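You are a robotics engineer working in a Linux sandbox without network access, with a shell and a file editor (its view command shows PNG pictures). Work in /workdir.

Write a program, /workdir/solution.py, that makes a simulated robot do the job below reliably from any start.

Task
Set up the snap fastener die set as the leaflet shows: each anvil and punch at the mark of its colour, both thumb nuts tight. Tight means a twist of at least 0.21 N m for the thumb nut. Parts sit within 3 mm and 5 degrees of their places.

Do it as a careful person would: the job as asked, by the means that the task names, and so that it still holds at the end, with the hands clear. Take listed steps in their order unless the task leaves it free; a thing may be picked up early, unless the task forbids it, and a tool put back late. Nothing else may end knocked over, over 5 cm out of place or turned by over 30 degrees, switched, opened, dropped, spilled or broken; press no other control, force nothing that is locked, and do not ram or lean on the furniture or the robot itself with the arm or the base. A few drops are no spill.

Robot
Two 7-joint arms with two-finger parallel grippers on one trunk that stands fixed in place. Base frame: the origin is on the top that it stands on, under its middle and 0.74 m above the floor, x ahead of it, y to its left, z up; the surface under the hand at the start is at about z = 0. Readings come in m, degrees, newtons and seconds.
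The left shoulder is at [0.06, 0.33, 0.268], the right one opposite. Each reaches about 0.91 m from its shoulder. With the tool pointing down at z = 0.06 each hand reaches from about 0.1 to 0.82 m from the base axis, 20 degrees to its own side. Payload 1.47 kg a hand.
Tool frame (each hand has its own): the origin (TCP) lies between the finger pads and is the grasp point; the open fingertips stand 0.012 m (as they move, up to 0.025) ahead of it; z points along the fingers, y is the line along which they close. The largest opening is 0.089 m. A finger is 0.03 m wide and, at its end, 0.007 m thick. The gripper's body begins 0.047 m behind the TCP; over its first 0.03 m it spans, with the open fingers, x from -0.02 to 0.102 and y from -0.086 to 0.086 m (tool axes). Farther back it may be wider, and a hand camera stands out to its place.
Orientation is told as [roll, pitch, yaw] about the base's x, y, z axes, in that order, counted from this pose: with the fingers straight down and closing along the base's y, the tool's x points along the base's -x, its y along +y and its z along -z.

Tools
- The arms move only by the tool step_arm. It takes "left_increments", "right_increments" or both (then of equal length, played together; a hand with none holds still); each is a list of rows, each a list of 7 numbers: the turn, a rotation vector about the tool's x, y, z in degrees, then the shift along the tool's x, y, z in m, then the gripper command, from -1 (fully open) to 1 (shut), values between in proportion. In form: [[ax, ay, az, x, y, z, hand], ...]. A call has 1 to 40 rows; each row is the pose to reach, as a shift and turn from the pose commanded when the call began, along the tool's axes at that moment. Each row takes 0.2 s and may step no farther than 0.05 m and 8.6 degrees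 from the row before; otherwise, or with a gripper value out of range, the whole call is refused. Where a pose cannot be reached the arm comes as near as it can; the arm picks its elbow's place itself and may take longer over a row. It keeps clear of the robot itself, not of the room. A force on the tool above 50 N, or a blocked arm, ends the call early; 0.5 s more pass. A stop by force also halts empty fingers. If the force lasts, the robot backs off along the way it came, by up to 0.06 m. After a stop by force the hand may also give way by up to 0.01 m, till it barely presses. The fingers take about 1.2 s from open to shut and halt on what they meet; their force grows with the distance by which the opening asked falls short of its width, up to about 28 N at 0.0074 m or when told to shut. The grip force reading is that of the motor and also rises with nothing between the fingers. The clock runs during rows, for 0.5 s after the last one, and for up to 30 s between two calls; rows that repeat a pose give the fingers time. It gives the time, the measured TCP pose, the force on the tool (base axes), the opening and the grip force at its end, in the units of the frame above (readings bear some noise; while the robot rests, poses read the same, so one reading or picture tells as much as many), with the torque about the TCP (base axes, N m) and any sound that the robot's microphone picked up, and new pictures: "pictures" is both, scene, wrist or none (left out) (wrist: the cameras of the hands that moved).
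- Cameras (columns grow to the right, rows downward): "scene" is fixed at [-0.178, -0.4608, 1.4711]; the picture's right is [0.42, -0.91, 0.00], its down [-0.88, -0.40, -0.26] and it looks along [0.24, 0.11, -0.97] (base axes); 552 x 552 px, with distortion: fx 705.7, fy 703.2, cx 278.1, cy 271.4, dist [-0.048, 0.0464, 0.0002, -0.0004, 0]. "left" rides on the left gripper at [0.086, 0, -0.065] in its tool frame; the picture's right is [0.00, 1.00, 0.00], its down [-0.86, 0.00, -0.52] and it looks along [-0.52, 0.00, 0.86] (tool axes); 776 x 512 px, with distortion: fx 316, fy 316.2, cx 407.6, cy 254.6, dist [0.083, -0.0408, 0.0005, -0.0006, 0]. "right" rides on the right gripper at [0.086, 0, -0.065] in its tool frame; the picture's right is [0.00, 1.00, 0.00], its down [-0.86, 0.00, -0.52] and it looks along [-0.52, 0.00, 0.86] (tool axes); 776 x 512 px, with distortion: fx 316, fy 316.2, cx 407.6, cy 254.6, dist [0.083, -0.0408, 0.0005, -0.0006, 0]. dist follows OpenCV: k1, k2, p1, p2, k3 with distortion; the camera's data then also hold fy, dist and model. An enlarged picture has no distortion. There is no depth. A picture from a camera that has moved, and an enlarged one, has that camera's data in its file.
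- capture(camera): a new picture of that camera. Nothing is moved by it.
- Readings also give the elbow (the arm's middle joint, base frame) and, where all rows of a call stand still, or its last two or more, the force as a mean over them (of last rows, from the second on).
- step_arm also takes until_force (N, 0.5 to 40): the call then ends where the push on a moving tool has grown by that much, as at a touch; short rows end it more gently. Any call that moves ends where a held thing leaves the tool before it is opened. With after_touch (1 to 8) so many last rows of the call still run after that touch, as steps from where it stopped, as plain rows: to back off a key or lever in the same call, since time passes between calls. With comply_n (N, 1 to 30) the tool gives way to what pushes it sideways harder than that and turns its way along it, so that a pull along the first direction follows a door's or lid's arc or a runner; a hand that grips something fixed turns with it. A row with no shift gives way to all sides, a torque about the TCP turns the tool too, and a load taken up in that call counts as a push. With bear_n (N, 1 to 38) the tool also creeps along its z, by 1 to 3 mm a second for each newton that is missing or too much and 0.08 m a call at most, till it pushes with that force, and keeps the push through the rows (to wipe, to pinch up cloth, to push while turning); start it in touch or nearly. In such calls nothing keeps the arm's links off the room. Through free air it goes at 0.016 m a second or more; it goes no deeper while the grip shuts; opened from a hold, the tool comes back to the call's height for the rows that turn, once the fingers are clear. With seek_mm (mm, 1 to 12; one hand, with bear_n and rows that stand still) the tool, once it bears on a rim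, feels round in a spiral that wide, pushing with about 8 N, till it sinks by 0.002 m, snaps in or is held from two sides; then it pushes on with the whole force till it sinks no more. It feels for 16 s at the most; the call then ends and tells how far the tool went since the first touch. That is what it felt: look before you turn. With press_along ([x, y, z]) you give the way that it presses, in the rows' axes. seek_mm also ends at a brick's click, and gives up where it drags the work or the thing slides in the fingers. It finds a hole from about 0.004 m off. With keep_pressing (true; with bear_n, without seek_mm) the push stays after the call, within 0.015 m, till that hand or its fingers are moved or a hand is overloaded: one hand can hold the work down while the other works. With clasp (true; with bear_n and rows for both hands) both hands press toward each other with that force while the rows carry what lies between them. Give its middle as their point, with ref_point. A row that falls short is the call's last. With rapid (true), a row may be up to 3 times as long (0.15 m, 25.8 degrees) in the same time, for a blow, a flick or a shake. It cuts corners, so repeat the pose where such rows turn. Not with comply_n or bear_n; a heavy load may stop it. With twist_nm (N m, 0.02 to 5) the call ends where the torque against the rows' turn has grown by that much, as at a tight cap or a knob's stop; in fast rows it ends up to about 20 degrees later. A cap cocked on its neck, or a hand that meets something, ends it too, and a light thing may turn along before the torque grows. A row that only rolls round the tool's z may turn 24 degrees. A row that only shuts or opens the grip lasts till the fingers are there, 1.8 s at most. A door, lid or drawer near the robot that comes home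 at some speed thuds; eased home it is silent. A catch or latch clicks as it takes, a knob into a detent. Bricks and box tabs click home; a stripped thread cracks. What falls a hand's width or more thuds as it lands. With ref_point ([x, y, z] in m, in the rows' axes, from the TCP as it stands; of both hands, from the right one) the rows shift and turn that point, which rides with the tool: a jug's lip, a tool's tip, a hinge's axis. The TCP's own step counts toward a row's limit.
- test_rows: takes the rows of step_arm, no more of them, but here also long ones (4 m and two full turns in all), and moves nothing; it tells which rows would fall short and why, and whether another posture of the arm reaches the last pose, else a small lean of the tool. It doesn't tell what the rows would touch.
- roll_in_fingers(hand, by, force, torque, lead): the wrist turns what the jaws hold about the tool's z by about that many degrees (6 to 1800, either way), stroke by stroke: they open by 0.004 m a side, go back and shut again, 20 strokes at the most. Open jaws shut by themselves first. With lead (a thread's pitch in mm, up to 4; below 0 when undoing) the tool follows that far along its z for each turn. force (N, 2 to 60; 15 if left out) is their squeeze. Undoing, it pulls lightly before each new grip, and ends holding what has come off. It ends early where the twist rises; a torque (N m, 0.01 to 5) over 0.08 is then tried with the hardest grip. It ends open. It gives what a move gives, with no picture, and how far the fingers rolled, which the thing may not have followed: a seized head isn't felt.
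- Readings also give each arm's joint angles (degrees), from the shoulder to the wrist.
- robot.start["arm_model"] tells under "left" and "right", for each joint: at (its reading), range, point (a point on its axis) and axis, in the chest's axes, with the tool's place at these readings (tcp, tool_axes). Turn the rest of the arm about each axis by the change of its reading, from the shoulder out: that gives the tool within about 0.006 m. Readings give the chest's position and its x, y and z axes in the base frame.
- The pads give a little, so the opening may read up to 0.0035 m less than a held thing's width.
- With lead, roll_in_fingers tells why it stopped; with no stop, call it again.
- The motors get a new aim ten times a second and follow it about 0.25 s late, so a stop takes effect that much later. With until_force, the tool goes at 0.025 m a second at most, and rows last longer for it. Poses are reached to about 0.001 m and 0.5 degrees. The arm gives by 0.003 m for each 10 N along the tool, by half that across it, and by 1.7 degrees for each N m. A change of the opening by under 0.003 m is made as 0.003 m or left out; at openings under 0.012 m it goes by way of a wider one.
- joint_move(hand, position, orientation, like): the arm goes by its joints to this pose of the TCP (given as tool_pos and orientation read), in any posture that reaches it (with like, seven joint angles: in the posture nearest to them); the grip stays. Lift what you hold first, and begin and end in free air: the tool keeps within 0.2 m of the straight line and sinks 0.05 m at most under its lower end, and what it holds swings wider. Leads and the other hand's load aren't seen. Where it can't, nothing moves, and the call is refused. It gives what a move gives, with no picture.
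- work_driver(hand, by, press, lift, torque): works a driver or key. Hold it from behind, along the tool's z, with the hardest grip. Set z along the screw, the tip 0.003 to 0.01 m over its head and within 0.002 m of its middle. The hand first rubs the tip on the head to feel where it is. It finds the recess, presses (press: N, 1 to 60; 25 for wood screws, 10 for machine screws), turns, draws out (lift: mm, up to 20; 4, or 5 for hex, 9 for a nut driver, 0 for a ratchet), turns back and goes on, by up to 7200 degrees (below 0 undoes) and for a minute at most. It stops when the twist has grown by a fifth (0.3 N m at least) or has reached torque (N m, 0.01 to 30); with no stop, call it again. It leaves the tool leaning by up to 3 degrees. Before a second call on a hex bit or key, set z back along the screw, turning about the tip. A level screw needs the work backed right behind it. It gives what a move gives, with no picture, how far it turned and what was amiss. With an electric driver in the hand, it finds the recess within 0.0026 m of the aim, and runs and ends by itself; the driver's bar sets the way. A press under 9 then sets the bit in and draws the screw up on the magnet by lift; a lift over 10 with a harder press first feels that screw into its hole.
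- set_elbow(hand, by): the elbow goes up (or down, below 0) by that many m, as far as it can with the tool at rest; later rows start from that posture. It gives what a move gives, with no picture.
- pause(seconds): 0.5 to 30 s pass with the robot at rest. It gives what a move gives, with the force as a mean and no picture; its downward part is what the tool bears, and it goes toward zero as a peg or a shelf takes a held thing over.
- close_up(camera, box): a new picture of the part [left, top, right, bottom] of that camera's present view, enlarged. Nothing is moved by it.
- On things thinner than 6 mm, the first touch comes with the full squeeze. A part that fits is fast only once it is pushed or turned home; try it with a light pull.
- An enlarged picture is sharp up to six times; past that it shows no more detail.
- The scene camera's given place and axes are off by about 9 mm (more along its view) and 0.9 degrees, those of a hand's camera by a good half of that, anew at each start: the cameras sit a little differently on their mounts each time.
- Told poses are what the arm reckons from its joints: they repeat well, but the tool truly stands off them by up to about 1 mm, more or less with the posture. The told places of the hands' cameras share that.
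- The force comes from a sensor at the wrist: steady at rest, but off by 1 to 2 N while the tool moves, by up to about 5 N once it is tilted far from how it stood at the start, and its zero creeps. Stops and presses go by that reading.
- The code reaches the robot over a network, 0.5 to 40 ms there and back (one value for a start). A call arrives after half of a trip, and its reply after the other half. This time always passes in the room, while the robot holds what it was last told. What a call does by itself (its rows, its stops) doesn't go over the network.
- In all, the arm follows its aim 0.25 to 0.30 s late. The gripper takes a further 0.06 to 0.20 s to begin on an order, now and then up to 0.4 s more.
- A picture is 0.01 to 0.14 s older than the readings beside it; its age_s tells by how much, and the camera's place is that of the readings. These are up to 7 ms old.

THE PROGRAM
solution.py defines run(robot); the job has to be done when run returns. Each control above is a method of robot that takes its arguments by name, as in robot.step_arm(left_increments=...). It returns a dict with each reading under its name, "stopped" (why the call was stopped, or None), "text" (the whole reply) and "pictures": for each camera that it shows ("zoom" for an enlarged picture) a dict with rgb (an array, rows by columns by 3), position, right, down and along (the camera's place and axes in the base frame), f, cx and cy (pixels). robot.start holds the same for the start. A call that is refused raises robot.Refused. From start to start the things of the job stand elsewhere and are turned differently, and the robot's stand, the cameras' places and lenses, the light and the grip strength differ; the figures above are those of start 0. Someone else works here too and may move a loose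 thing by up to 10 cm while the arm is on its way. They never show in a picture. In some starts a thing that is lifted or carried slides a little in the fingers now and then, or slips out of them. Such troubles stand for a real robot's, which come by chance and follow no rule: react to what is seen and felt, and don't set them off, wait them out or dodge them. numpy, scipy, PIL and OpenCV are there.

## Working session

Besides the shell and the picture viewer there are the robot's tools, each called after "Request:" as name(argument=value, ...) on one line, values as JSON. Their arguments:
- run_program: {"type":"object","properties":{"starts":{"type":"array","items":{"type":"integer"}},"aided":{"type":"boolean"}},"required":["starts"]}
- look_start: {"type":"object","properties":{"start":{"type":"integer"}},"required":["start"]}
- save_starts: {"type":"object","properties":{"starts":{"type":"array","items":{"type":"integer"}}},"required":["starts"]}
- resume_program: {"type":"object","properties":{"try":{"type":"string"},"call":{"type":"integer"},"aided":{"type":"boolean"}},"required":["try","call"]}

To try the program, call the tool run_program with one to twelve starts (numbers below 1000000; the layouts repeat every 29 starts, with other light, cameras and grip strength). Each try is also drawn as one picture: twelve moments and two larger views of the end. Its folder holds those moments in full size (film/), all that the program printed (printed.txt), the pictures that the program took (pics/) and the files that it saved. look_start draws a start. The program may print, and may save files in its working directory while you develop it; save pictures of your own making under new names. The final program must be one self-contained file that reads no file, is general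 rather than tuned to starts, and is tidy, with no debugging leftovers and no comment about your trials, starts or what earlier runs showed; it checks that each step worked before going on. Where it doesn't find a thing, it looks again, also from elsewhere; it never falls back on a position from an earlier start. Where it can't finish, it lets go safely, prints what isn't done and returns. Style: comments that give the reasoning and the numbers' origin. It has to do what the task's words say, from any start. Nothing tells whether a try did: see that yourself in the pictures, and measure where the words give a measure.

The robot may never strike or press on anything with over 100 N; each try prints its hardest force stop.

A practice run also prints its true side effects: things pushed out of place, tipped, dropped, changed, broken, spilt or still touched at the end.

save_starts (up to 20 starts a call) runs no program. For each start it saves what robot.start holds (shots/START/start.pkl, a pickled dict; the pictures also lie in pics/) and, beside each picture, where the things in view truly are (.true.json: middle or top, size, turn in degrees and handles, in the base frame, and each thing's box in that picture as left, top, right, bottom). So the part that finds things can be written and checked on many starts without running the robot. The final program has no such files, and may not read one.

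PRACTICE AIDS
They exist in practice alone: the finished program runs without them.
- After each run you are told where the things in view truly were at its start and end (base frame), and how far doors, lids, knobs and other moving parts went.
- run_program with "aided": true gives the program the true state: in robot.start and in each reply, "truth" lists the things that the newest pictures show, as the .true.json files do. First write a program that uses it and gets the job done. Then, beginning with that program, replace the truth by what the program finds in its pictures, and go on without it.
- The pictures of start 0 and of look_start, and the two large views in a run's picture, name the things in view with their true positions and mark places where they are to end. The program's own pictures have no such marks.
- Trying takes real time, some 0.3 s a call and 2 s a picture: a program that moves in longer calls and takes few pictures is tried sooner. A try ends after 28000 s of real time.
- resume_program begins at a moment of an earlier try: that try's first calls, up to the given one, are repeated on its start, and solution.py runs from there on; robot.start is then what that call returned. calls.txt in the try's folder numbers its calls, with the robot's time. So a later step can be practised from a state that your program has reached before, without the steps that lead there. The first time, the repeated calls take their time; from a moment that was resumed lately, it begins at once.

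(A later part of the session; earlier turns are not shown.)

Request:
run_program(starts=[4,5,6,7,8,10], aided=true)

```text
start 4: the program ran to its end; ended at 1202 s after 562 calls; force stops 0; side effects: none; picture: runs/022_start4/film.png
truly, at the start (base frame, m): anvil middle [0.153, 0.173, 0.013], turned 81.0 degrees; punch middle [0.29, 0.213, 0.01], turned 151.0 degrees; urethane spring middle [0.192, -0.182, 0.01], turned -161.0 degrees; anvil middle [0.264, 0.218, 0.011], turned -43.0 degrees; punch middle [0.335, 0.36, 0.038], turned -90.0 degrees; urethane spring middle [0.313, -0.173, 0.01], turned -63.0 degrees; anvil middle [0.157, 0.233, 0.013], turned -11.0 degrees; punch middle [0.335, 0.31, 0.038], turned -90.0 degrees; urethane spring middle [0.215, -0.096, 0.01], turned 177.0 degrees; cloth fence middle [0.209, 0.46, 0.008], turned -143.0 degrees; guide plate middle [0.409, -0.111, 0.01], turned -107.0 degrees; pillar spacer middle [0.269, -0.381, 0.02], turned 151.0 degrees; finger guard middle [0.425, 0.39, 0.035], turned -90.0 degrees; thumb nut middle [0.253, -0.306, 0.009], turned -13.0 degrees; leaflet middle [0.602, 0.042, 0.133], turned -92.0 degrees; binding reel middle [0.665, 0.55, 0.013], turned -90.0 degrees
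truly, at the end (base frame, m): anvil middle [0.295, 0.085, 0.021], turned 109.0 degrees; punch middle [0.295, 0.085, 0.078], turned 149.0 degrees; urethane spring middle [0.295, 0.085, 0.084], turned -116.0 degrees; anvil middle [0.295, 0.04, 0.021], turned -78.0 degrees; punch middle [0.296, 0.04, 0.078], turned -135.0 degrees; urethane spring middle [0.295, 0.04, 0.084], turned -33.0 degrees; anvil middle [0.295, -0.005, 0.021], turned 78.0 degrees; punch middle [0.296, -0.005, 0.078], turned -135.0 degrees; urethane spring middle [0.295, -0.004, 0.084], turned -154.0 degrees; cloth fence middle [0.331, 0.04, 0.028], turned 90.0 degrees; guide plate middle [0.295, 0.04, 0.07], turned 90.0 degrees; pillar spacer middle [0.295, -0.061, 0.04], turned -105.0 degrees; finger guard middle [0.251, 0.04, 0.06], turned -90.0 degrees; thumb nut middle [0.295, -0.06, 0.083], turned -33.0 degrees; thumb nut middle [0.295, 0.14, 0.083], turned -36.0 degrees
The blue anvil: there is no way to grip it.
due []

start 5: the program ran to its end; ended at 1224 s after 558 calls; force stops 0; side effects: none; picture: runs/022_start5/film.png
truly, at the start (base frame, m): anvil middle [0.166, 0.194, 0.013], turned 101.0 degrees; punch middle [0.408, 0.174, 0.01], turned 58.0 degrees; urethane spring middle [0.188, -0.073, 0.01], turned -138.0 degrees; anvil middle [0.372, 0.247, 0.013], turned 173.0 degrees; punch middle [0.329, 0.427, 0.01], turned -110.0 degrees; urethane spring middle [0.347, -0.212, 0.01], turned 22.0 degrees; anvil middle [0.224, 0.371, 0.013], turned -45.0 degrees; punch middle [0.335, 0.31, 0.038], turned -90.0 degrees; urethane spring middle [0.194, -0.212, 0.01], turned -69.0 degrees; cloth fence middle [0.15, 0.076, 0.008], turned -137.0 degrees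; guide plate middle [0.421, -0.104, 0.01], turned 99.0 degrees; pillar spacer middle [0.269, -0.133, 0.02], turned 127.0 degrees; pillar spacer middle [0.305, -0.483, 0.02], turned -136.0 degrees; finger guard middle [0.425, 0.39, 0.035], turned -90.0 degrees; thumb nut middle [0.234, -0.34, 0.009], turned 27.0 degrees; thumb nut middle [0.503, -0.28, 0.009], turned 132.0 degrees
truly, at the end (base frame, m): anvil middle [0.295, 0.085, 0.021], turned 116.0 degrees; punch middle [0.296, 0.085, 0.078], turned -99.0 degrees; urethane spring middle [0.295, -0.005, 0.084], turned -122.0 degrees; anvil middle [0.295, 0.04, 0.021], turned 139.0 degrees; punch middle [0.295, 0.039, 0.078], turned -65.0 degrees; urethane spring middle [0.296, 0.04, 0.084], turned 31.0 degrees; anvil middle [0.295, -0.006, 0.021], turned -15.0 degrees; punch middle [0.295, -0.005, 0.078], turned -135.0 degrees; urethane spring middle [0.294, 0.084, 0.084], turned -95.0 degrees; cloth fence middle [0.331, 0.04, 0.028], turned -90.0 degrees; guide plate middle [0.295, 0.04, 0.07], turned 90.0 degrees; pillar spacer middle [0.295, 0.14, 0.04], turned 171.0 degrees; pillar spacer middle [0.295, -0.06, 0.04], turned -76.0 degrees; finger guard middle [0.251, 0.04, 0.06], turned -90.0 degrees; thumb nut middle [0.295, 0.14, 0.083], turned -12.0 degrees; thumb nut middle [0.295, -0.06, 0.083], turned 83.0 degrees
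The black pillar spacer: it is not where it was.
due []

start 6: the program ran to its end; ended at 1303 s after 599 calls; force stops 0; side effects: none; picture: runs/022_start6/film.png
truly, at the start (base frame, m): anvil middle [0.133, 0.212, 0.013], turned -107.0 degrees; punch middle [0.271, 0.128, 0.01], turned 126.0 degrees; urethane spring middle [0.407, 0.051, 0.01], turned -102.0 degrees; anvil middle [0.087, 0.111, 0.013], turned 31.0 degrees; punch middle [0.275, 0.31, 0.01], turned -163.0 degrees; urethane spring middle [0.133, -0.231, 0.01], turned 171.0 degrees; anvil middle [0.359, 0.347, 0.013], turned 167.0 degrees; punch middle [0.252, 0.256, 0.038], turned 79.0 degrees; urethane spring middle [0.146, -0.152, 0.01], turned 171.0 degrees; cloth fence middle [0.486, 0.172, 0.008], turned -166.0 degrees; guide plate middle [0.363, -0.427, 0.01], turned 93.0 degrees; pillar spacer middle [0.274, -0.366, 0.02], turned -170.0 degrees; pillar spacer middle [0.201, -0.146, 0.02], turned -175.0 degrees; finger guard middle [0.425, 0.29, 0.035], turned -90.0 degrees; thumb nut middle [0.292, -0.282, 0.009], turned -99.0 degrees; thumb nut middle [0.16, -0.495, 0.009], turned -71.0 degrees
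truly, at the end (base frame, m): anvil middle [0.295, -0.015, 0.021], turned -57.0 degrees; punch middle [0.295, -0.016, 0.078], turned -51.0 degrees; urethane spring middle [0.295, -0.105, 0.084], turned -118.0 degrees; anvil middle [0.295, -0.06, 0.021], turned 3.0 degrees; punch middle [0.295, -0.06, 0.078], turned -22.0 degrees; urethane spring middle [0.295, -0.016, 0.084], turned -99.0 degrees; anvil middle [0.295, -0.105, 0.021], turned 104.0 degrees; punch middle [0.295, -0.105, 0.078], turned 38.0 degrees; urethane spring middle [0.294, -0.061, 0.084], turned -131.0 degrees; cloth fence middle [0.331, -0.06, 0.028], turned 90.0 degrees; guide plate middle [0.295, -0.061, 0.07], turned 90.0 degrees; pillar spacer middle [0.295, 0.04, 0.04], turned -155.0 degrees; pillar spacer middle [0.295, -0.16, 0.04], turned -160.0 degrees; finger guard middle [0.251, -0.061, 0.06], turned 90.0 degrees; thumb nut middle [0.295, -0.16, 0.083], turned -59.0 degrees; thumb nut middle [0.295, 0.04, 0.083], turned -38.0 degrees
The white guide plate: the fingers did not get all the way to it.
due []

start 7: the program ran to its end; ended at 1335 s after 538 calls; force stops 0; side effects: none; picture: runs/022_start7/film.png
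truly, at the start (base frame, m): anvil middle [0.255, 0.11, 0.019], turned -90.0 degrees; punch middle [0.279, 0.014, 0.01], turned -89.0 degrees; urethane spring middle [0.108, -0.196, 0.01], turned -115.0 degrees; anvil middle [0.145, -0.077, 0.013], turned 176.0 degrees; punch middle [0.391, 0.156, 0.01], turned -9.0 degrees; urethane spring middle [0.193, -0.261, 0.01], turned 111.0 degrees; anvil middle [0.171, 0.118, 0.013], turned 52.0 degrees; punch middle [0.335, 0.11, 0.038], turned -90.0 degrees; urethane spring middle [0.206, -0.573, 0.01], turned 52.0 degrees; cloth fence middle [0.507, 0.086, 0.008], turned 0.0 degrees; guide plate middle [0.385, -0.448, 0.01], turned 88.0 degrees; pillar spacer middle [0.437, -0.173, 0.02], turned 57.0 degrees; pillar spacer middle [0.219, -0.484, 0.02], turned 112.0 degrees; finger guard middle [0.425, 0.19, 0.035], turned -90.0 degrees; thumb nut middle [0.097, -0.459, 0.009], turned 148.0 degrees; thumb nut middle [0.25, -0.629, 0.009], turned -87.0 degrees
truly, at the end (base frame, m): anvil middle [0.295, -0.115, 0.021], turned -121.0 degrees; punch middle [0.295, -0.115, 0.078], turned 106.0 degrees; urethane spring middle [0.295, -0.159, 0.084], turned -85.0 degrees; anvil middle [0.295, -0.16, 0.021], turned 175.0 degrees; punch middle [0.295, -0.159, 0.078], turned -52.0 degrees; urethane spring middle [0.295, -0.205, 0.084], turned 140.0 degrees; anvil middle [0.295, -0.205, 0.021], turned -23.0 degrees; punch middle [0.295, -0.205, 0.078], turned -121.0 degrees; urethane spring middle [0.295, -0.114, 0.084], turned 127.0 degrees; cloth fence middle [0.331, -0.16, 0.028], turned -90.0 degrees; guide plate middle [0.295, -0.16, 0.07], turned 90.0 degrees; pillar spacer middle [0.295, -0.26, 0.04], turned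 42.0 degrees; pillar spacer middle [0.296, -0.06, 0.04], turned 143.0 degrees; finger guard middle [0.251, -0.16, 0.06], turned 90.0 degrees; thumb nut middle [0.295, -0.26, 0.083], turned -174.0 degrees; thumb nut middle [0.295, -0.06, 0.083], turned 70.0 degrees
due []

start 8: the program ran to its end; ended at 1269 s after 557 calls; force stops 0; side effects: none; picture: runs/022_start8/film.png
truly, at the start (base frame, m): anvil middle [0.069, 0.164, 0.013], turned -89.0 degrees; punch middle [0.311, 0.106, 0.01], turned -45.0 degrees; urethane spring middle [0.144, -0.129, 0.01], turned -20.0 degrees; anvil middle [0.085, 0.049, 0.013], turned 87.0 degrees; punch middle [0.311, 0.253, 0.032], turned -26.0 degrees; urethane spring middle [0.203, -0.381, 0.01], turned 150.0 degrees; anvil middle [0.222, 0.299, 0.013], turned 31.0 degrees; punch middle [0.24, 0.22, 0.01], turned 3.0 degrees; urethane spring middle [0.242, -0.434, 0.01], turned 64.0 degrees; cloth fence middle [0.365, -0.078, 0.008], turned -69.0 degrees; guide plate middle [0.376, -0.314, 0.01], turned -90.0 degrees; pillar spacer middle [0.271, -0.288, 0.02], turned -2.0 degrees; pillar spacer middle [0.428, -0.199, 0.02], turned 71.0 degrees; finger guard middle [0.375, 0.29, 0.035], turned -90.0 degrees; thumb nut middle [0.318, -0.345, 0.009], turned 20.0 degrees; thumb nut middle [0.401, -0.506, 0.009], turned -148.0 degrees
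truly, at the end (base frame, m): anvil middle [0.245, -0.015, 0.021], turned -44.0 degrees; punch middle [0.245, -0.015, 0.078], turned 98.0 degrees; urethane spring middle [0.245, -0.104, 0.084], turned -2.0 degrees; anvil middle [0.245, -0.06, 0.021], turned 101.0 degrees; punch middle [0.245, -0.06, 0.078], turned -41.0 degrees; urethane spring middle [0.244, -0.06, 0.084], turned 149.0 degrees; anvil middle [0.245, -0.105, 0.021], turned 32.0 degrees; punch middle [0.245, -0.104, 0.078], turned -50.0 degrees; urethane spring middle [0.244, -0.015, 0.084], turned 102.0 degrees; cloth fence middle [0.28, -0.06, 0.028], turned -90.0 degrees; guide plate middle [0.245, -0.06, 0.07], turned -90.0 degrees; pillar spacer middle [0.245, -0.16, 0.04], turned -32.0 degrees; pillar spacer middle [0.245, 0.04, 0.04], turned 116.0 degrees; finger guard middle [0.201, -0.06, 0.06], turned 90.0 degrees; thumb nut middle [0.245, -0.16, 0.083], turned 58.0 degrees; thumb nut middle [0.245, 0.04, 0.083], turned -50.0 degrees
due []

start 10: the program ran to its end; ended at 1244 s after 613 calls; force stops 0; side effects: none; picture: runs/022_start10/film.png
truly, at the start (base frame, m): anvil middle [0.255, 0.26, 0.019], turned -90.0 degrees; punch middle [0.337, 0.146, 0.01], turned 127.0 degrees; urethane spring middle [0.384, 0.037, 0.01], turned -112.0 degrees; anvil middle [0.256, 0.142, 0.011], turned 18.0 degrees; punch middle [0.376, 0.345, 0.01], turned 148.0 degrees; urethane spring middle [0.349, -0.176, 0.01], turned -99.0 degrees; anvil middle [0.255, 0.31, 0.019], turned -90.0 degrees; punch middle [0.295, 0.281, 0.01], turned 178.0 degrees; urethane spring middle [0.33, -0.238, 0.01], turned 17.0 degrees; cloth fence middle [0.133, -0.055, 0.008],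 turned 55.0 degrees; guide plate middle [0.443, -0.137, 0.01], turned 84.0 degrees; pillar spacer middle [0.434, 0.034, 0.02], turned 34.0 degrees; pillar spacer middle [0.292, -0.408, 0.02], turned -151.0 degrees; finger guard middle [0.425, 0.34, 0.035], turned -90.0 degrees; thumb nut middle [0.223, -0.269, 0.009], turned 83.0 degrees; thumb nut middle [0.368, -0.355, 0.009], turned 169.0 degrees
truly, at the end (base frame, m): anvil middle [0.295, 0.035, 0.021], turned -135.0 degrees; punch middle [0.295, 0.036, 0.078], turned -67.0 degrees; urethane spring middle [0.295, -0.055, 0.084], turned -112.0 degrees; anvil middle [0.295, -0.01, 0.021], turned -139.0 degrees; punch middle [0.295, -0.009, 0.078], turned 51.0 degrees; urethane spring middle [0.295, -0.009, 0.084], turned -82.0 degrees; anvil middle [0.295, -0.055, 0.021], turned -120.0 degrees; punch middle [0.294, -0.055, 0.078], turned 51.0 degrees; urethane spring middle [0.294, 0.036, 0.084], turned 44.0 degrees; cloth fence middle [0.331, -0.01, 0.028], turned 90.0 degrees; guide plate middle [0.295, -0.009, 0.07], turned 90.0 degrees; pillar spacer middle [0.295, -0.11, 0.04], turned 20.0 degrees; pillar spacer middle [0.295, 0.09, 0.04], turned 179.0 degrees; finger guard middle [0.251, -0.01, 0.06], turned -90.0 degrees; thumb nut middle [0.295, -0.11, 0.083], turned 75.0 degrees; thumb nut middle [0.295, 0.09, 0.083], turned -123.0 degrees
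The green anvil: the fingers did not get all the way to it.
due []
```

```bash
cd /workdir; wc -l src/*.py; cat dev/mk.sh; cat dev/sm.sh; dev/sm.sh 022_start6 022_start10; ls runs | tail -30
```

```text
   238 src/a_geom.py
   138 src/b_models.py
   129 src/c_kin.py
   245 src/d_arm.py
   184 src/e_view.py
    42 src/f_shoe.py
   197 src/g_find.py
   247 src/h_bench.py
   235 src/i_grip.py
   339 src/j_work.py
   119 src/k_job.py
    14 src/l_main.py
  2127 total
#!/bin/bash
# usage: mk.sh runner [checkpoint]
cd /workdir; (cat src/*.py dev/log.py; echo "import os"; echo "CK='${2:+/workdir/runs/$2}'"; cat dev/$1.py) > solution.py; python3 -m py_compile solution.py
#!/bin/bash
# one-line-per-event summary of runs
for r in "$@"; do echo "## $r $(tail -1 /workdir/runs/$r/log.txt | cut -c1-150)"; grep -E "TROUBLE|refused|shove|gone|Error|Stuck|False|seek|!!| far " /workdir/runs/$r/log.txt | sed -E 's/^\[ *[0-9]+s /[/; s/  +/ /g; s/~+\^*//; s/\^+//' | cut -c1-${W:-130} | head -${N:-14}; done
## 022_start6 [1375s c599 #134] END []
[c273 #74] TROUBLE white guide plate the fingers did not get all the way to it 
[c326 #88] seek: height -1.1 off [0.25 0.1 ] force [ 6.7 -8.4 8.9] [0.04 0.11 0.01]
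[c418 #104] seek: height -0.5 off [ 0.46 -2.35] force [ 0.3 -0.4 1.3] [ 0.05 0.08 -0.01]
[c442 #108] seek: height -0.4 off [ 0.37 -1.18] force [ 0.3 -0.1 1.9] [ 0. 0.16 -0.02]
[c582 #129] far 0.98 [-0.42 -3.02 -0.64 -1.52 0.28 3.4 ]
## 022_start10 [1323s c612 #140] END []
[c119 #50] TROUBLE green anvil the fingers did not get all the way to it 
[c169 #62] far 0.9 [ 0.03 -2.52 0.01 3.75 0.19 -4.15]
[c174 #64] far 0.87 [ 0.01 1.76 0. -3.17 -0.34 4.54]
[c260 #77] refused joint_move left it found no way there; nothing moved [-32.7 20.9 114. 139.4 -24.8 52.1 -26.7] [-28.77 -3.3 79.8
[c447 #111] seek: height -1.4 off [-1.54 1.81] force [-0.2 -0.1 1.2] [-0.02 0. -0.01]
[c472 #115] seek: height -0.8 off [-1.14 0.55] force [-0.4 0.9 1.2] [-0.03 -0.01 0. ]
[c577 #133] seek: height -0.3 off [0.1 0.97] force [0.5 0.7 1. ] [ 0.08 -0.13 0.02]
[c602 #137] seek: height 2.1 off [-2.02 -0.09] force [-0.2 0.3 2.1] [0.18 0.04 0.01]
010_start3
010_start4
010_start5
011_start9
012_start9
013_start9
014_start9
015_start0
015_start9
016_start0
016_start1
016_start9
017_start1
018_start0
018_start2
018_start3
018_start4
019_start19
019_start2
020_start0
020_start2
020_start4
020_start5
021_start5
022_start10
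022_start4
022_start5
022_start6
022_start7
022_start8
```

```bash
cd /workdir; cat src/a_geom.py src/b_models.py src/c_kin.py
```

```text
import collections
import contextlib
import functools
import itertools

import cv2
import numpy as np
from scipy.optimize import least_squares
from scipy.spatial.transform import Rotation

MM = 0.001


class Trouble(Exception):
    """A step did not work out; the caller looks again and makes another attempt."""


class Stuck(Exception):
    """The job cannot be finished."""


class NoWay(Trouble):
    """No clear way was found, and the arm stands in free air."""


class NoGrip(Trouble):
    """The part cannot be taken, passed on or seated as it lies or as it is held."""


# ---------------------------------------------------------------------------------------------
# Poses are 4 x 4 matrices, in metres.
# ---------------------------------------------------------------------------------------------

def pose(position=(0, 0, 0), axes=np.eye(3)):
    T = np.eye(4)
    T[:3, :3], T[:3, 3] = axes, position
    return T


def shift(x=0.0, y=0.0, z=0.0):
    return pose((x, y, z))


def turn(axes, *degrees):
    """A turn about fixed axes, in the order named."""
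    angles = degrees if len(degrees) > 1 else degrees[0]
    return pose(axes=Rotation.from_euler(axes, angles, degrees=True).as_matrix())


def nudge(v):
    """The pose of six numbers: a rotation vector in radians, then a shift."""
    return pose(v[3:6], cv2.Rodrigues(np.array(v[:3], float))[0])


def difference(A, B):
    """The six numbers that nudge A, along its own axes, to B."""
    D = inv(A) @ B
    return np.r_[Rotation.from_matrix(D[:3, :3]).as_rotvec(), D[:3, 3]]


def carry(T, points):
    """Points moved by a pose, or by a stack of poses."""
    points = np.asarray(points, float)
    place = T[..., :3, 3] if T.ndim == 2 else T[..., None, :3, 3]
    return points @ np.swapaxes(T[..., :3, :3], -1, -2) + place


def unit(v):
    return v / np.maximum(norm(v, axis=-1, keepdims=True), 1e-12)


def angle(a, b):
    return np.degrees(np.arccos(np.clip(np.sum(unit(a) * unit(b), -1), -1, 1)))


def along(axis, position):
    """A pose at this position with its z along this axis and its x level."""
    z = unit(np.asarray(axis, float))
    x = unit(np.cross(UP, z) + (1e-9, 0, 0))
    return pose(position, np.c_[x, np.cross(z, x), z])


def level(position, way):
    """An upright pose at this position with its y toward this way."""
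    return shift(*position) @ turn('z', np.degrees(np.arctan2(-way[0], way[1])))


def batches(items, size):
    items = iter(items)
    while batch := list(itertools.islice(items, size)):
        yield batch


inv, norm = np.linalg.inv, np.linalg.norm
UP = np.array([0.0, 0.0, 1.0])
DOWN = turn('y', 180)           # the tool with its fingers down and all three angles at zero


# ---------------------------------------------------------------------------------------------
# Shapes: upright boxes and cylinders, used alike for seeing and for keeping clear.
# ---------------------------------------------------------------------------------------------

def box(x, y, z):
    """A box from three ranges in mm; a single number is a width about the middle."""
    spans = np.array([(-s / 2, s / 2) if np.isscalar(s) else sorted(s) for s in (x, y, z)]) * MM
    return False, spans.mean(1), (spans[:, 1] - spans[:, 0]) / 2


def rod(diameter, z, x=0, y=0):
    """A cylinder along z, in mm."""
    return (True,) + box((x - diameter / 2, x + diameter / 2),
                         (y - diameter / 2, y + diameter / 2), z)[1:]


def ring(diameter, z, x=0, y=0):
    """The rim of a bore: a cylinder of no height."""
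    return rod(diameter, (z, z), x, y)


def beyond(x, y, z):
    """Signed distance from a box, given how far a point lies beyond its faces along each axis."""
    outside = np.sqrt(np.maximum(x, 0) ** 2 + np.maximum(y, 0) ** 2 + np.maximum(z, 0) ** 2)
    return outside + np.minimum(np.maximum(np.maximum(x, y), z), 0)


class Shape:
    """Solids, lines that only show in a picture (rims of bores, painted marks), and smooth
    solids that stand for something with no edges."""

    def __init__(self, solids, lines=(), smooth=()):
        self.solids, self.edged = [*solids, *smooth], [*solids, *lines]
        self.round, self.mid, self.half = (np.array(column) for column in zip(*self.solids))
        self.low, self.high = (self.mid - self.half).min(0), (self.mid + self.half).max(0)

    def distance(self, points):
        """Signed distance from the shape; beyond 8 cm that of its bounding box is enough."""
        xyz = np.ascontiguousarray(points.reshape(-1, 3).T, np.float32)
        low, high, mid, half = (np.float32(a.T[..., None]) for a in (self.low, self.high, self.mid, self.half))
        result = beyond(*np.maximum(low - xyz, xyz - high))
        near = result < 0.08
        x, y, z = np.abs(xyz[:, None, near] - mid)
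        x[self.round], y[self.round] = np.hypot(x[self.round], y[self.round]), 0
        result[near] = beyond(x - half[0], y - half[1], z - half[2]).min(0)
        return result.reshape(points.shape[:-1])

    def hides(self, points, eye):
        """Which points the solids hide from the eye. They shrink by 0.2 mm for it, so that a
        solid does not hide its own outline."""
        half = self.half - 0.2 * MM
        start, way = eye - self.mid, (points - eye)[:, None] + 1e-12
        a, b = (-half - start) / way, (half - start) / way
        enter, leave = np.minimum(a, b).max(-1), np.maximum(a, b).min(-1)
        flat = np.sum(way[..., :2] ** 2, -1)
        closest = -np.sum(start[:, :2] * way[..., :2], -1) / flat
        spread = closest ** 2 - (np.sum(start[:, :2] ** 2, -1) - half[:, 0] ** 2) / flat
        spread = np.where(self.round, np.sign(spread) * np.sqrt(np.abs(spread)), np.inf)
        enter, leave = np.maximum(enter, closest - spread), np.minimum(leave, closest + spread)
        return np.any((enter < leave) & (enter < 1) & (leave > 0), -1)

    def outline(self, eye, pitch):
        """Points about a pitch apart on all edges that could show from the eye, and the
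        edges' directions there."""
        points, ways = [], []

        def line(a, b):
            count = int(min(norm(b - a) / pitch, 24) + 0.5)
            points.append(a + np.outer((np.arange(count) + 0.5) / max(count, 1), b - a))
            ways.append(np.tile(unit(b - a), (count, 1)))

        for is_round, mid, half in self.edged:
            if is_round:
                count = int(np.clip(2 * np.pi * half[0] / pitch, 10, 60))
                phi = np.linspace(0, 2 * np.pi, count, endpoint=False)
                out = np.c_[np.cos(phi), np.sin(phi), 0 * phi]
                for z in {-half[2], half[2]}:
                    points.append(mid + half[0] * out + z * UP)
                    ways.append(np.cross(UP, out))
                x, y = (eye - mid)[:2]
                for side in (-1, 1):
                    phi = np.arctan2(y, x) + side * np.arccos(min(half[0] / np.hypot(x, y), 1))
                    flank = mid + half[0] * np.array([np.cos(phi), np.sin(phi), 0])
                    line(flank - half[2] * UP, flank + half[2] * UP)
            else:
                corners = set(itertools.product(*[(-h, h) for h in half]))
                for a, b in itertools.combinations(np.array(sorted(corners)), 2):
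                    if np.count_nonzero(a - b) == 1:
                        line(mid + a, mid + b)
        return np.vstack(points), np.vstack(ways)

    def skin(self):
        """Points on the surface, for distance checks; closer together on slim solids."""
        points = []
        for is_round, mid, half in self.solids:
            pitch = np.clip(half.min(), 4.5 * MM, 12 * MM)
            ticks = [np.linspace(-1, 1, int(np.ceil(2 * h / pitch)) + 1) for h in half]
            grid = np.stack(np.meshgrid(*ticks), -1).reshape(-1, 3)
            grid = grid[np.abs(grid).max(1) == 1]
            if is_round:
                grid[:, :2] = unit(grid[:, :2]) * np.abs(grid[:, :2]).max(1, keepdims=True)
            points.append(mid + grid * half)
        return np.vstack(points)


class Body:
    """A shape at a pose."""

    def __init__(self, shape, T):
        self.shape, self.T = shape, T

    def distance(self, points):
        return self.shape.distance(carry(inv(self.T), points))

    def hides(self, points, eye):
        back = inv(self.T)
        return self.shape.hides(carry(back, points), carry(back, eye))


class Balls:
    """An arm's links, as far as they hide things."""

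    def __init__(self, middles, radii):
        self.middles, self.radii = middles, radii

    def hides(self, points, eye):
        ways, middles = points - eye, self.middles - eye
        share = np.clip(ways @ middles.T / np.sum(ways ** 2, 1, keepdims=True), 0, 1)
        return np.any(norm(share[..., None] * ways[:, None] - middles, axis=-1) < self.radii, 1)


def cuboid(middle, half):
    """The corners of a box that is square to the base."""
    return middle + np.array(list(itertools.product((-1, 1), repeat=3))) * half


def clearance(bodies, points):
    """Each point's distance from the nearest body or from the table, whose top is z = 0."""
    return functools.reduce(np.minimum, (body.distance(points) for body in bodies), points[..., 2])


@functools.lru_cache(64)
def hand_shape(opening_mm, camera=True):
    """The gripper in its tool frame, measured in pictures from the other hand."""
    h, tip = opening_mm / 2, fingertip(opening_mm * MM) / MM
    solids = [box(52, 103, (-80, -46)), box(72, 100, (-155, -80)), box((-58, -30), 40, (-118, -78))]
    for s in (-1, 1):
        solids += [box(32, (s * h, s * (h + 6.5)), (tip - 40, tip)),
                   box(17, (s * (h + 6), s * (h + 13)), (tip - 44, tip - 10)),
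                   box(28, (s * (h + 1), s * (h + 14)), (tip - 70, tip - 40)),
                   box(14, (s * (h + 13), s * (h + 24)), (tip - 70, tip - 47)),
                   box(14, (s * (h + 24), s * min(h + 51, 86)), (tip - 88, tip - 58))]
    if camera:
        solids += [box((30, 72), 12, (-126, -88)), box((68, 108), 28, (-99, -68))]
    return Shape(solids)


def fingertip(opening):
    """How far the fingertips stand ahead of the TCP. They swing on links of 55 mm, from
    12 mm when open to 25 mm at an opening of 18 mm."""
    return np.sqrt(0.055 ** 2 - (opening / 2 - 0.009) ** 2) - 0.030


# The robot's stand: its foot with the plate on it, and the pole that leans backward from there.
STAND = Body(Shape([rod(110, (0, 90)), box((-130, 70), 80, (80, 115)),
                    box((-300, 0), (-150, 150), (400, 900)), box((-150, 25), 110, (100, 400))]),
             pose())

# The die set. All sizes were measured by fitting edges to calibrated close-ups. The shoe's frame
# lies in the middle of its top face, with x away from the marks and y along the row of holes.
STATIONS = (-45, 0, 45)         # y of the three holes, marks and bushes
PILLARS = (-100, 100)
DIE_COLOURS = ('red', 'green', 'blue')
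SHOE_HEIGHT = 20 * MM
SHOE = Shape(
    [box(109.8, 249.7, (-19.8, 0))]
    + [solid for s in (-1, 1) for solid in (
        rod(12, (0, 51.5), 0, s * 100), rod(8, (51.5, 67.4), 0, s * 100),       # pillar and stud
        rod(4.9, (0, 20), 35.5, s * 54.6),                                      # fence pin
        box((-50.9, -47.1), (s * 62.2, s * 71), (0, 35.7)),                     # slotted post
        box((-41, -37.2), (s * 62.2, s * 71), (0, 35.7)),
        box((-50.9, -37.2), (s * 71, s * 76.3), (0, 35.7)),
        box((-47.1, -41), (s * 62.2, s * 71), (0, 10)),                         # the slot's floor
        box(23.5, (s * 124.85, s * 146.5), (-19.8, -15)))],                     # ear
    [line for y in STATIONS for line in (ring(9.9, 0, 0, y), box((-31, -17), (y - 15, y + 15), 0))])
MARKS = np.array([(-24, y, 0) for y in STATIONS]) * MM

# What else stands on the table: the wooden racks, and the wooden holder of the guard.
RACKS = [Shape([box(34, 149.5, (0, height))], [ring(bore, height, 0, y) for y in (-50, 0, 50)])
         for height, bore in ((18, 9.6), (40, 11))]
HOLDER, HOLDER_FLOOR = Shape([box((s * 3, s * 18), 99, (0, 20)) for s in (-1, 1)]), 5 * MM

# The leaflet leans back by 28 degrees. Its box covers the prop behind it, and in front the 8 mm
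# by which a fit may take the printed frame for the sheet's edge. The wall begins behind the prop.
LEAFLET, LEAFLET_LEAN = Shape([box((-8, 60), 440, (0, 305))]), turn('y', 28)
WALL = Shape([box((190, 400), 3000, (0, 1500))])
# Till the table has been surveyed, anything may be as high as a standing punch, and the far
# side of the table as high as the leaflet.
UNSEEN = Body(Shape([box((0, 800), 2000, (0, 85)), box((520, 800), 2000, (0, 280)),
                     box((650, 800), 2000, (0, 900))]), pose())


class Kind:
    """A sort of part. Its frame lies at the end that goes in first, with z up when it is seated.

    zones: where it can be gripped across its x, as (z from, z to, width) in mm; the first of
        them is the coloured body of a round part.
    seats: the places of its frame on the shoe, in mm.
    entry: how far above its seat it first meets the shoe or a part on it, in mm."""

    def __init__(self, name, colours, shape, zones, seats, entry, is_round=True, two_ends=False):
        self.name, self.colours, self.shape, self.is_round = name, colours, shape, is_round
        self.zones, self.entry = np.array(zones) * MM, entry * MM
        self.seats = [shift(*np.array(seat) * MM) for seat in seats]
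        self.middle = self.zones[0, :2].mean() * UP
        self.flip = shift(z=shape.low[2] + shape.high[2]) @ turn('x', 180) if two_ends else None
        # The poses in its own frame in which it is the same thing again.
        self.spins = np.array([turn('z', a) for a in range(0, 360, 15 if is_round else 180)])
        self.twins = np.r_[self.spins, self.flip @ self.spins] if two_ends else self.spins


ANVIL = Kind('anvil', DIE_COLOURS,
             Shape([rod(21.95, (12, 26)), rod(9.6, (1.2, 12))], [ring(7, 0)]),
             [(12, 26, 22), (1, 12, 9.6)], [(0, y, -12) for y in STATIONS], 12)
FENCE = Kind('cloth fence', ('white',),
             Shape([box(16, 136, (0, 15.8))], [ring(7, z, 0, y) for y in (-55, 55) for z in (0, 15.8)]),
             [(0, 16, 16)], [(35.5, 0, 0)], 20, is_round=False, two_ends=True)
SPACER = Kind('pillar spacer', ('black',),
              Shape([rod(21.95, (0.2, 39.8))], [ring(12.8, 0), ring(12.8, 40)]),
              [(0, 40, 22)], [(0, y, 0) for y in PILLARS], 67.5, two_ends=True)
PLATE = Kind('guide plate', ('white',),
             Shape([box(36, 232, (0, 14))] + [rod(14.7, (14, 19), 0, y) for y in STATIONS],
                   [ring(11.6, 19, 0, y) for y in STATIONS]
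                   + [ring(13, z, 0, y) for y in PILLARS for z in (0, 14)]),
             [(0, 14, 36)], [(0, 0, 40)], 27.5, is_round=False)
NUT = Kind('thumb nut', ('yellow',),
           Shape([rod(29.5, (6, 17)), rod(19.5, (0, 6))], [ring(8.6, 0), ring(8.6, 17)]),
           [(6, 17, 29.5), (0, 6, 19.5)], [(0, y, 61) for y in PILLARS], 6.5)
THREAD = 7 * MM                 # from where a nut first rests on its stud down to the plate
SPRING = Kind('urethane spring', ('orange',),
              Shape([rod(24.9, (0, 20))], [ring(15.9, 0), ring(15.9, 20)]),
              [(0, 20, 25)], [(0, y, 54) for y in STATIONS], 5, two_ends=True)
PUNCH = Kind('punch', DIE_COLOURS,
             Shape([rod(24.8, (50, 65.2)), rod(9.6, (1.2, 50))], [ring(6.6, 0)], [rod(12, (65.2, 67.7))]),
             [(50, 65, 25), (2, 50, 9.6)], [(0, y, 24) for y in STATIONS], 50)
GUARD = Kind('finger guard', ('yellow',),
             Shape([], [box(4.6, 139.5, (0, 60)), box(4.6, 111.5, (14, 46))],
                   [box(4.6, 139.5, (0, 14)), box(4.6, 139.5, (46, 60)),
                    box(4.6, (55.7, 69.7), (0, 60)), box(4.6, (-69.7, -55.7), (0, 60))]),
             [(46, 60, 4.6)], [(-44, 0, 10)], 26, is_round=False, two_ends=True)
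STEPS = (ANVIL, FENCE, SPACER, PLATE, NUT, SPRING, PUNCH, GUARD)        # the leaflet's order


class Part(Body):
    def __init__(self, kind, colour, T):
        super().__init__(kind.shape, T)
        self.kind, self.colour = kind, colour
        self.seat = None                    # the number of its seat, once it sits there

    @property
    def middle(self):
        return carry(self.T, self.kind.middle)

    @property
    def points(self):
        return carry(self.T, self.shape.skin[::3])

    def sits_at(self, seat):
        """Whether it is at this pose, by the task's 3 mm and 5 degrees less the error of a fit."""
        poses, centre = seat @ self.kind.twins, [(self.shape.low + self.shape.high) / 2]
        off = norm(carry(poses, centre)[:, 0] - carry(self.T, centre), axis=-1)
        askew = np.max([angle(poses[:, :3, axis], self.T[:3, axis])
                        for axis in ([2] if self.kind.is_round else [1, 2])], 0)
        return bool(np.any((off < 2.6 * MM) & (askew < 4)))

    def __str__(self):
        return f'{self.colour} {self.kind.name}'


# ---------------------------------------------------------------------------------------------
# The arm's kinematics, from the joint axes that the robot tells.
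# ---------------------------------------------------------------------------------------------

def spin(axis, radians):
    """Rotation matrices about one axis, for an array of angles."""
    K, radians = np.cross(np.eye(3), axis), np.asarray(radians)[..., None, None]
    return np.eye(3) + np.sin(radians) * K + (1 - np.cos(radians)) * (K @ K)


def times(R, v):
    return (R @ v[..., None])[..., 0]


def spin_between(axis, a, b):
    """The angle about the axis that takes a to b."""
    return np.arctan2(np.cross(a, b) @ axis, np.sum(a * b, -1) - (a @ axis) * (b @ axis))


def spin_until(axis, a, b, product, branch):
    """The angle about the axis at which a has this dot product with b; NaN if none has."""
    fixed = (a @ axis) * (b @ axis)
    size = np.hypot(np.cross(a, b) @ axis, np.sum(a * b, -1) - fixed)
    with np.errstate(invalid='ignore', divide='ignore'):
        return spin_between(axis, a, b) + branch * np.arccos((product - fixed) / size)


class Chain:
    """Seven joints; the first three meet in the shoulder, the fifth and sixth in the wrist."""

    def __init__(self, model, chest):
        self.at, self.range = np.array(model['at']), np.array(model['range'])
        self.range[5, 0] = 5        # the wrist is singular when straight, so it stays bent one way
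        self.points = carry(chest, model['point'])
        self.axes = unit(np.array(model['axis']) @ chest[:3, :3].T)
        self.tool = chest @ pose(model['tcp'], np.transpose(model['tool_axes']))
        shoulder, _, upper, elbow, wrist, _, flange = self.points
        self.shoulder = shoulder
        bend = elbow + self.axes[4] * ((wrist - elbow) @ self.axes[4])
        bend = wrist + elbow - bend
        # Balls along the links, as (link, middle, radius); the radii are read off pictures.
        runs = [(0, shoulder * (1, 1, 0.15), shoulder, 5, 0.052),
                (1, shoulder - 0.04 * self.axes[1], shoulder + 0.04 * self.axes[1], 3, 0.06),
                (3, shoulder, upper, 6, 0.055),
                (3, elbow - 0.04 * self.axes[3], elbow + 0.04 * self.axes[3], 3, 0.055),
                (4, elbow, bend, 2, 0.055), (4, bend, wrist, 7, 0.05),
                (6, wrist - 0.025 * self.axes[5], wrist + 0.025 * self.axes[5], 2, 0.05),
                (6, wrist, flange + 0.097 * unit(flange - self.tool[:3, 3]), 3, 0.048),
                (7, flange, flange + 0.05 * unit(flange - self.tool[:3, 3]), 2, 0.043)]
        balls = [(link, middle, radius) for link, a, b, count, radius in runs
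                 for middle in np.linspace(a, b, count)]
        self.link, self.middles, self.radii = (np.array(column) for column in zip(*balls))

    def forward(self, q):
        """The tool's poses and the middles of the links' balls, for a stack of postures."""
        q = np.radians(np.atleast_2d(q) - self.at)
        frames = [np.tile(np.eye(4), (len(q), 1, 1))]
        for point, axis, radians in zip(self.points, self.axes, q.T):
            step = frames[0].copy()
            step[:, :3, :3] = spin(axis, radians)
            step[:, :3, 3] = point - step[:, :3, :3] @ point
            frames.append(frames[-1] @ step)
        links = np.stack(frames, 1)[:, self.link]
        return frames[7] @ self.tool, times(links[..., :3, :3], self.middles) + links[..., :3, 3]

    def postures(self, T, margin=5):
        """All postures that reach a tool pose, this many degrees inside the joints' ranges.

        The last joint is stepped through its range. That fixes the wrist, whose distance from
        the shoulder gives the elbow; the others follow in closed form, with two branches each
        for the fifth and the second joint."""
        a, (shoulder, elbow, wrist, flange) = self.axes, self.points[[0, 3, 4, 6]]
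        last, *branches = np.meshgrid(np.arange(*self.range[6], 3.0), *[(-1, 1)] * 3)
        t7, (b2, b4, b5) = np.radians(last.ravel() - self.at[6]), [b.ravel() for b in branches]
        moved = T @ inv(self.tool)
        R6 = moved[:3, :3] @ spin(a[6], -t7)
        v = carry(moved, flange + spin(a[6], -t7) @ (wrist - flange)) - shoulder
        fore, upper = wrist - elbow, elbow - shoulder
        t4 = spin_until(a[3], fore, upper, (np.sum(v * v, -1) - fore @ fore - upper @ upper) / 2, b4)
        R4 = spin(a[3], t4)
        u, sixth = upper + R4 @ fore, R6 @ a[5]
        t5 = spin_until(a[4], a[5], times(R4.swapaxes(1, 2), u), np.sum(sixth * v, -1), b5)
        R5 = R4 @ spin(a[4], t5)

        def frame(first, second):
            third = unit(np.cross(first, second))
            return np.stack([unit(first), np.cross(third, unit(first)), third], -1)

        R3 = frame(v, sixth) @ frame(u, R5 @ a[5]).swapaxes(1, 2)
        t6 = spin_between(a[5], a[6], (R3 @ R5).swapaxes(1, 2) @ R6 @ a[6])
        t2 = spin_until(a[1], a[2], a[0], R3 @ a[2] @ a[0], b2)
        t1 = spin_between(a[0], spin(a[1], t2) @ a[2], R3 @ a[2])
        t3 = spin_between(a[2], a[1], (spin(a[0], t1) @ spin(a[1], t2)).swapaxes(1, 2) @ R3 @ a[1])
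        q = self.at + np.degrees(np.stack([t1, t2, t3, t4, t5, t6, t7], -1))
        middle = self.range.mean(1)
        q = (q - middle + 180) % 360 - 180 + middle
        return q[self.slack(q) > margin]

    def slack(self, q):
        """How many degrees the nearest joint limit is away."""
        return np.minimum(q - self.range[:, 0], self.range[:, 1] - q).min(-1)

    def strain(self, tools):
        """A rough cost of reaching tool poses, infinite out of reach. The wrist lies 0.247 m
        behind the TCP and 0.076 m off its axis. With the elbow folded up it is 0.16 m from the
        shoulder, and with the arm straight 0.635 m."""
        x, y, z = np.moveaxis(times(tools[..., :3, :3].swapaxes(-1, -2), self.shoulder - tools[..., :3, 3]), -1, 0)
        span = np.hypot(np.hypot(x, y) - 0.076, z + 0.247)
        spare = np.minimum(span - 0.16, 0.635 - span)
        return np.where(spare > 0, 2000 * np.maximum(0.04 - spare, 0), np.inf)

    def follow(self, q, T):
        """The posture that a straight move from q to T ends in, or None if it leaves a range.
        Like the arm itself, it moves the joints as little as it can."""
        q = np.array(q, float)
        for _ in range(40):
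            tools = self.forward(q + np.r_[[np.zeros(7)], 0.05 * np.eye(7)])[0]
            miss = difference(tools[0], T) * (0.3, 0.3, 0.3, 1, 1, 1)
            if norm(miss) < 0.3 * MM:
                return q
            D = inv(tools[0]) @ tools[1:]
            J = np.c_[0.3 * D[:, [2, 0, 1], [1, 2, 0]], D[:, :3, 3]].T / 0.05
            step = J.T @ np.linalg.solve(J @ J.T + 1e-8 * np.eye(6), miss)
            q += step * min(1, 6 / np.abs(step).max())
            if self.slack(q) < 1.5:
                break
        return None
```

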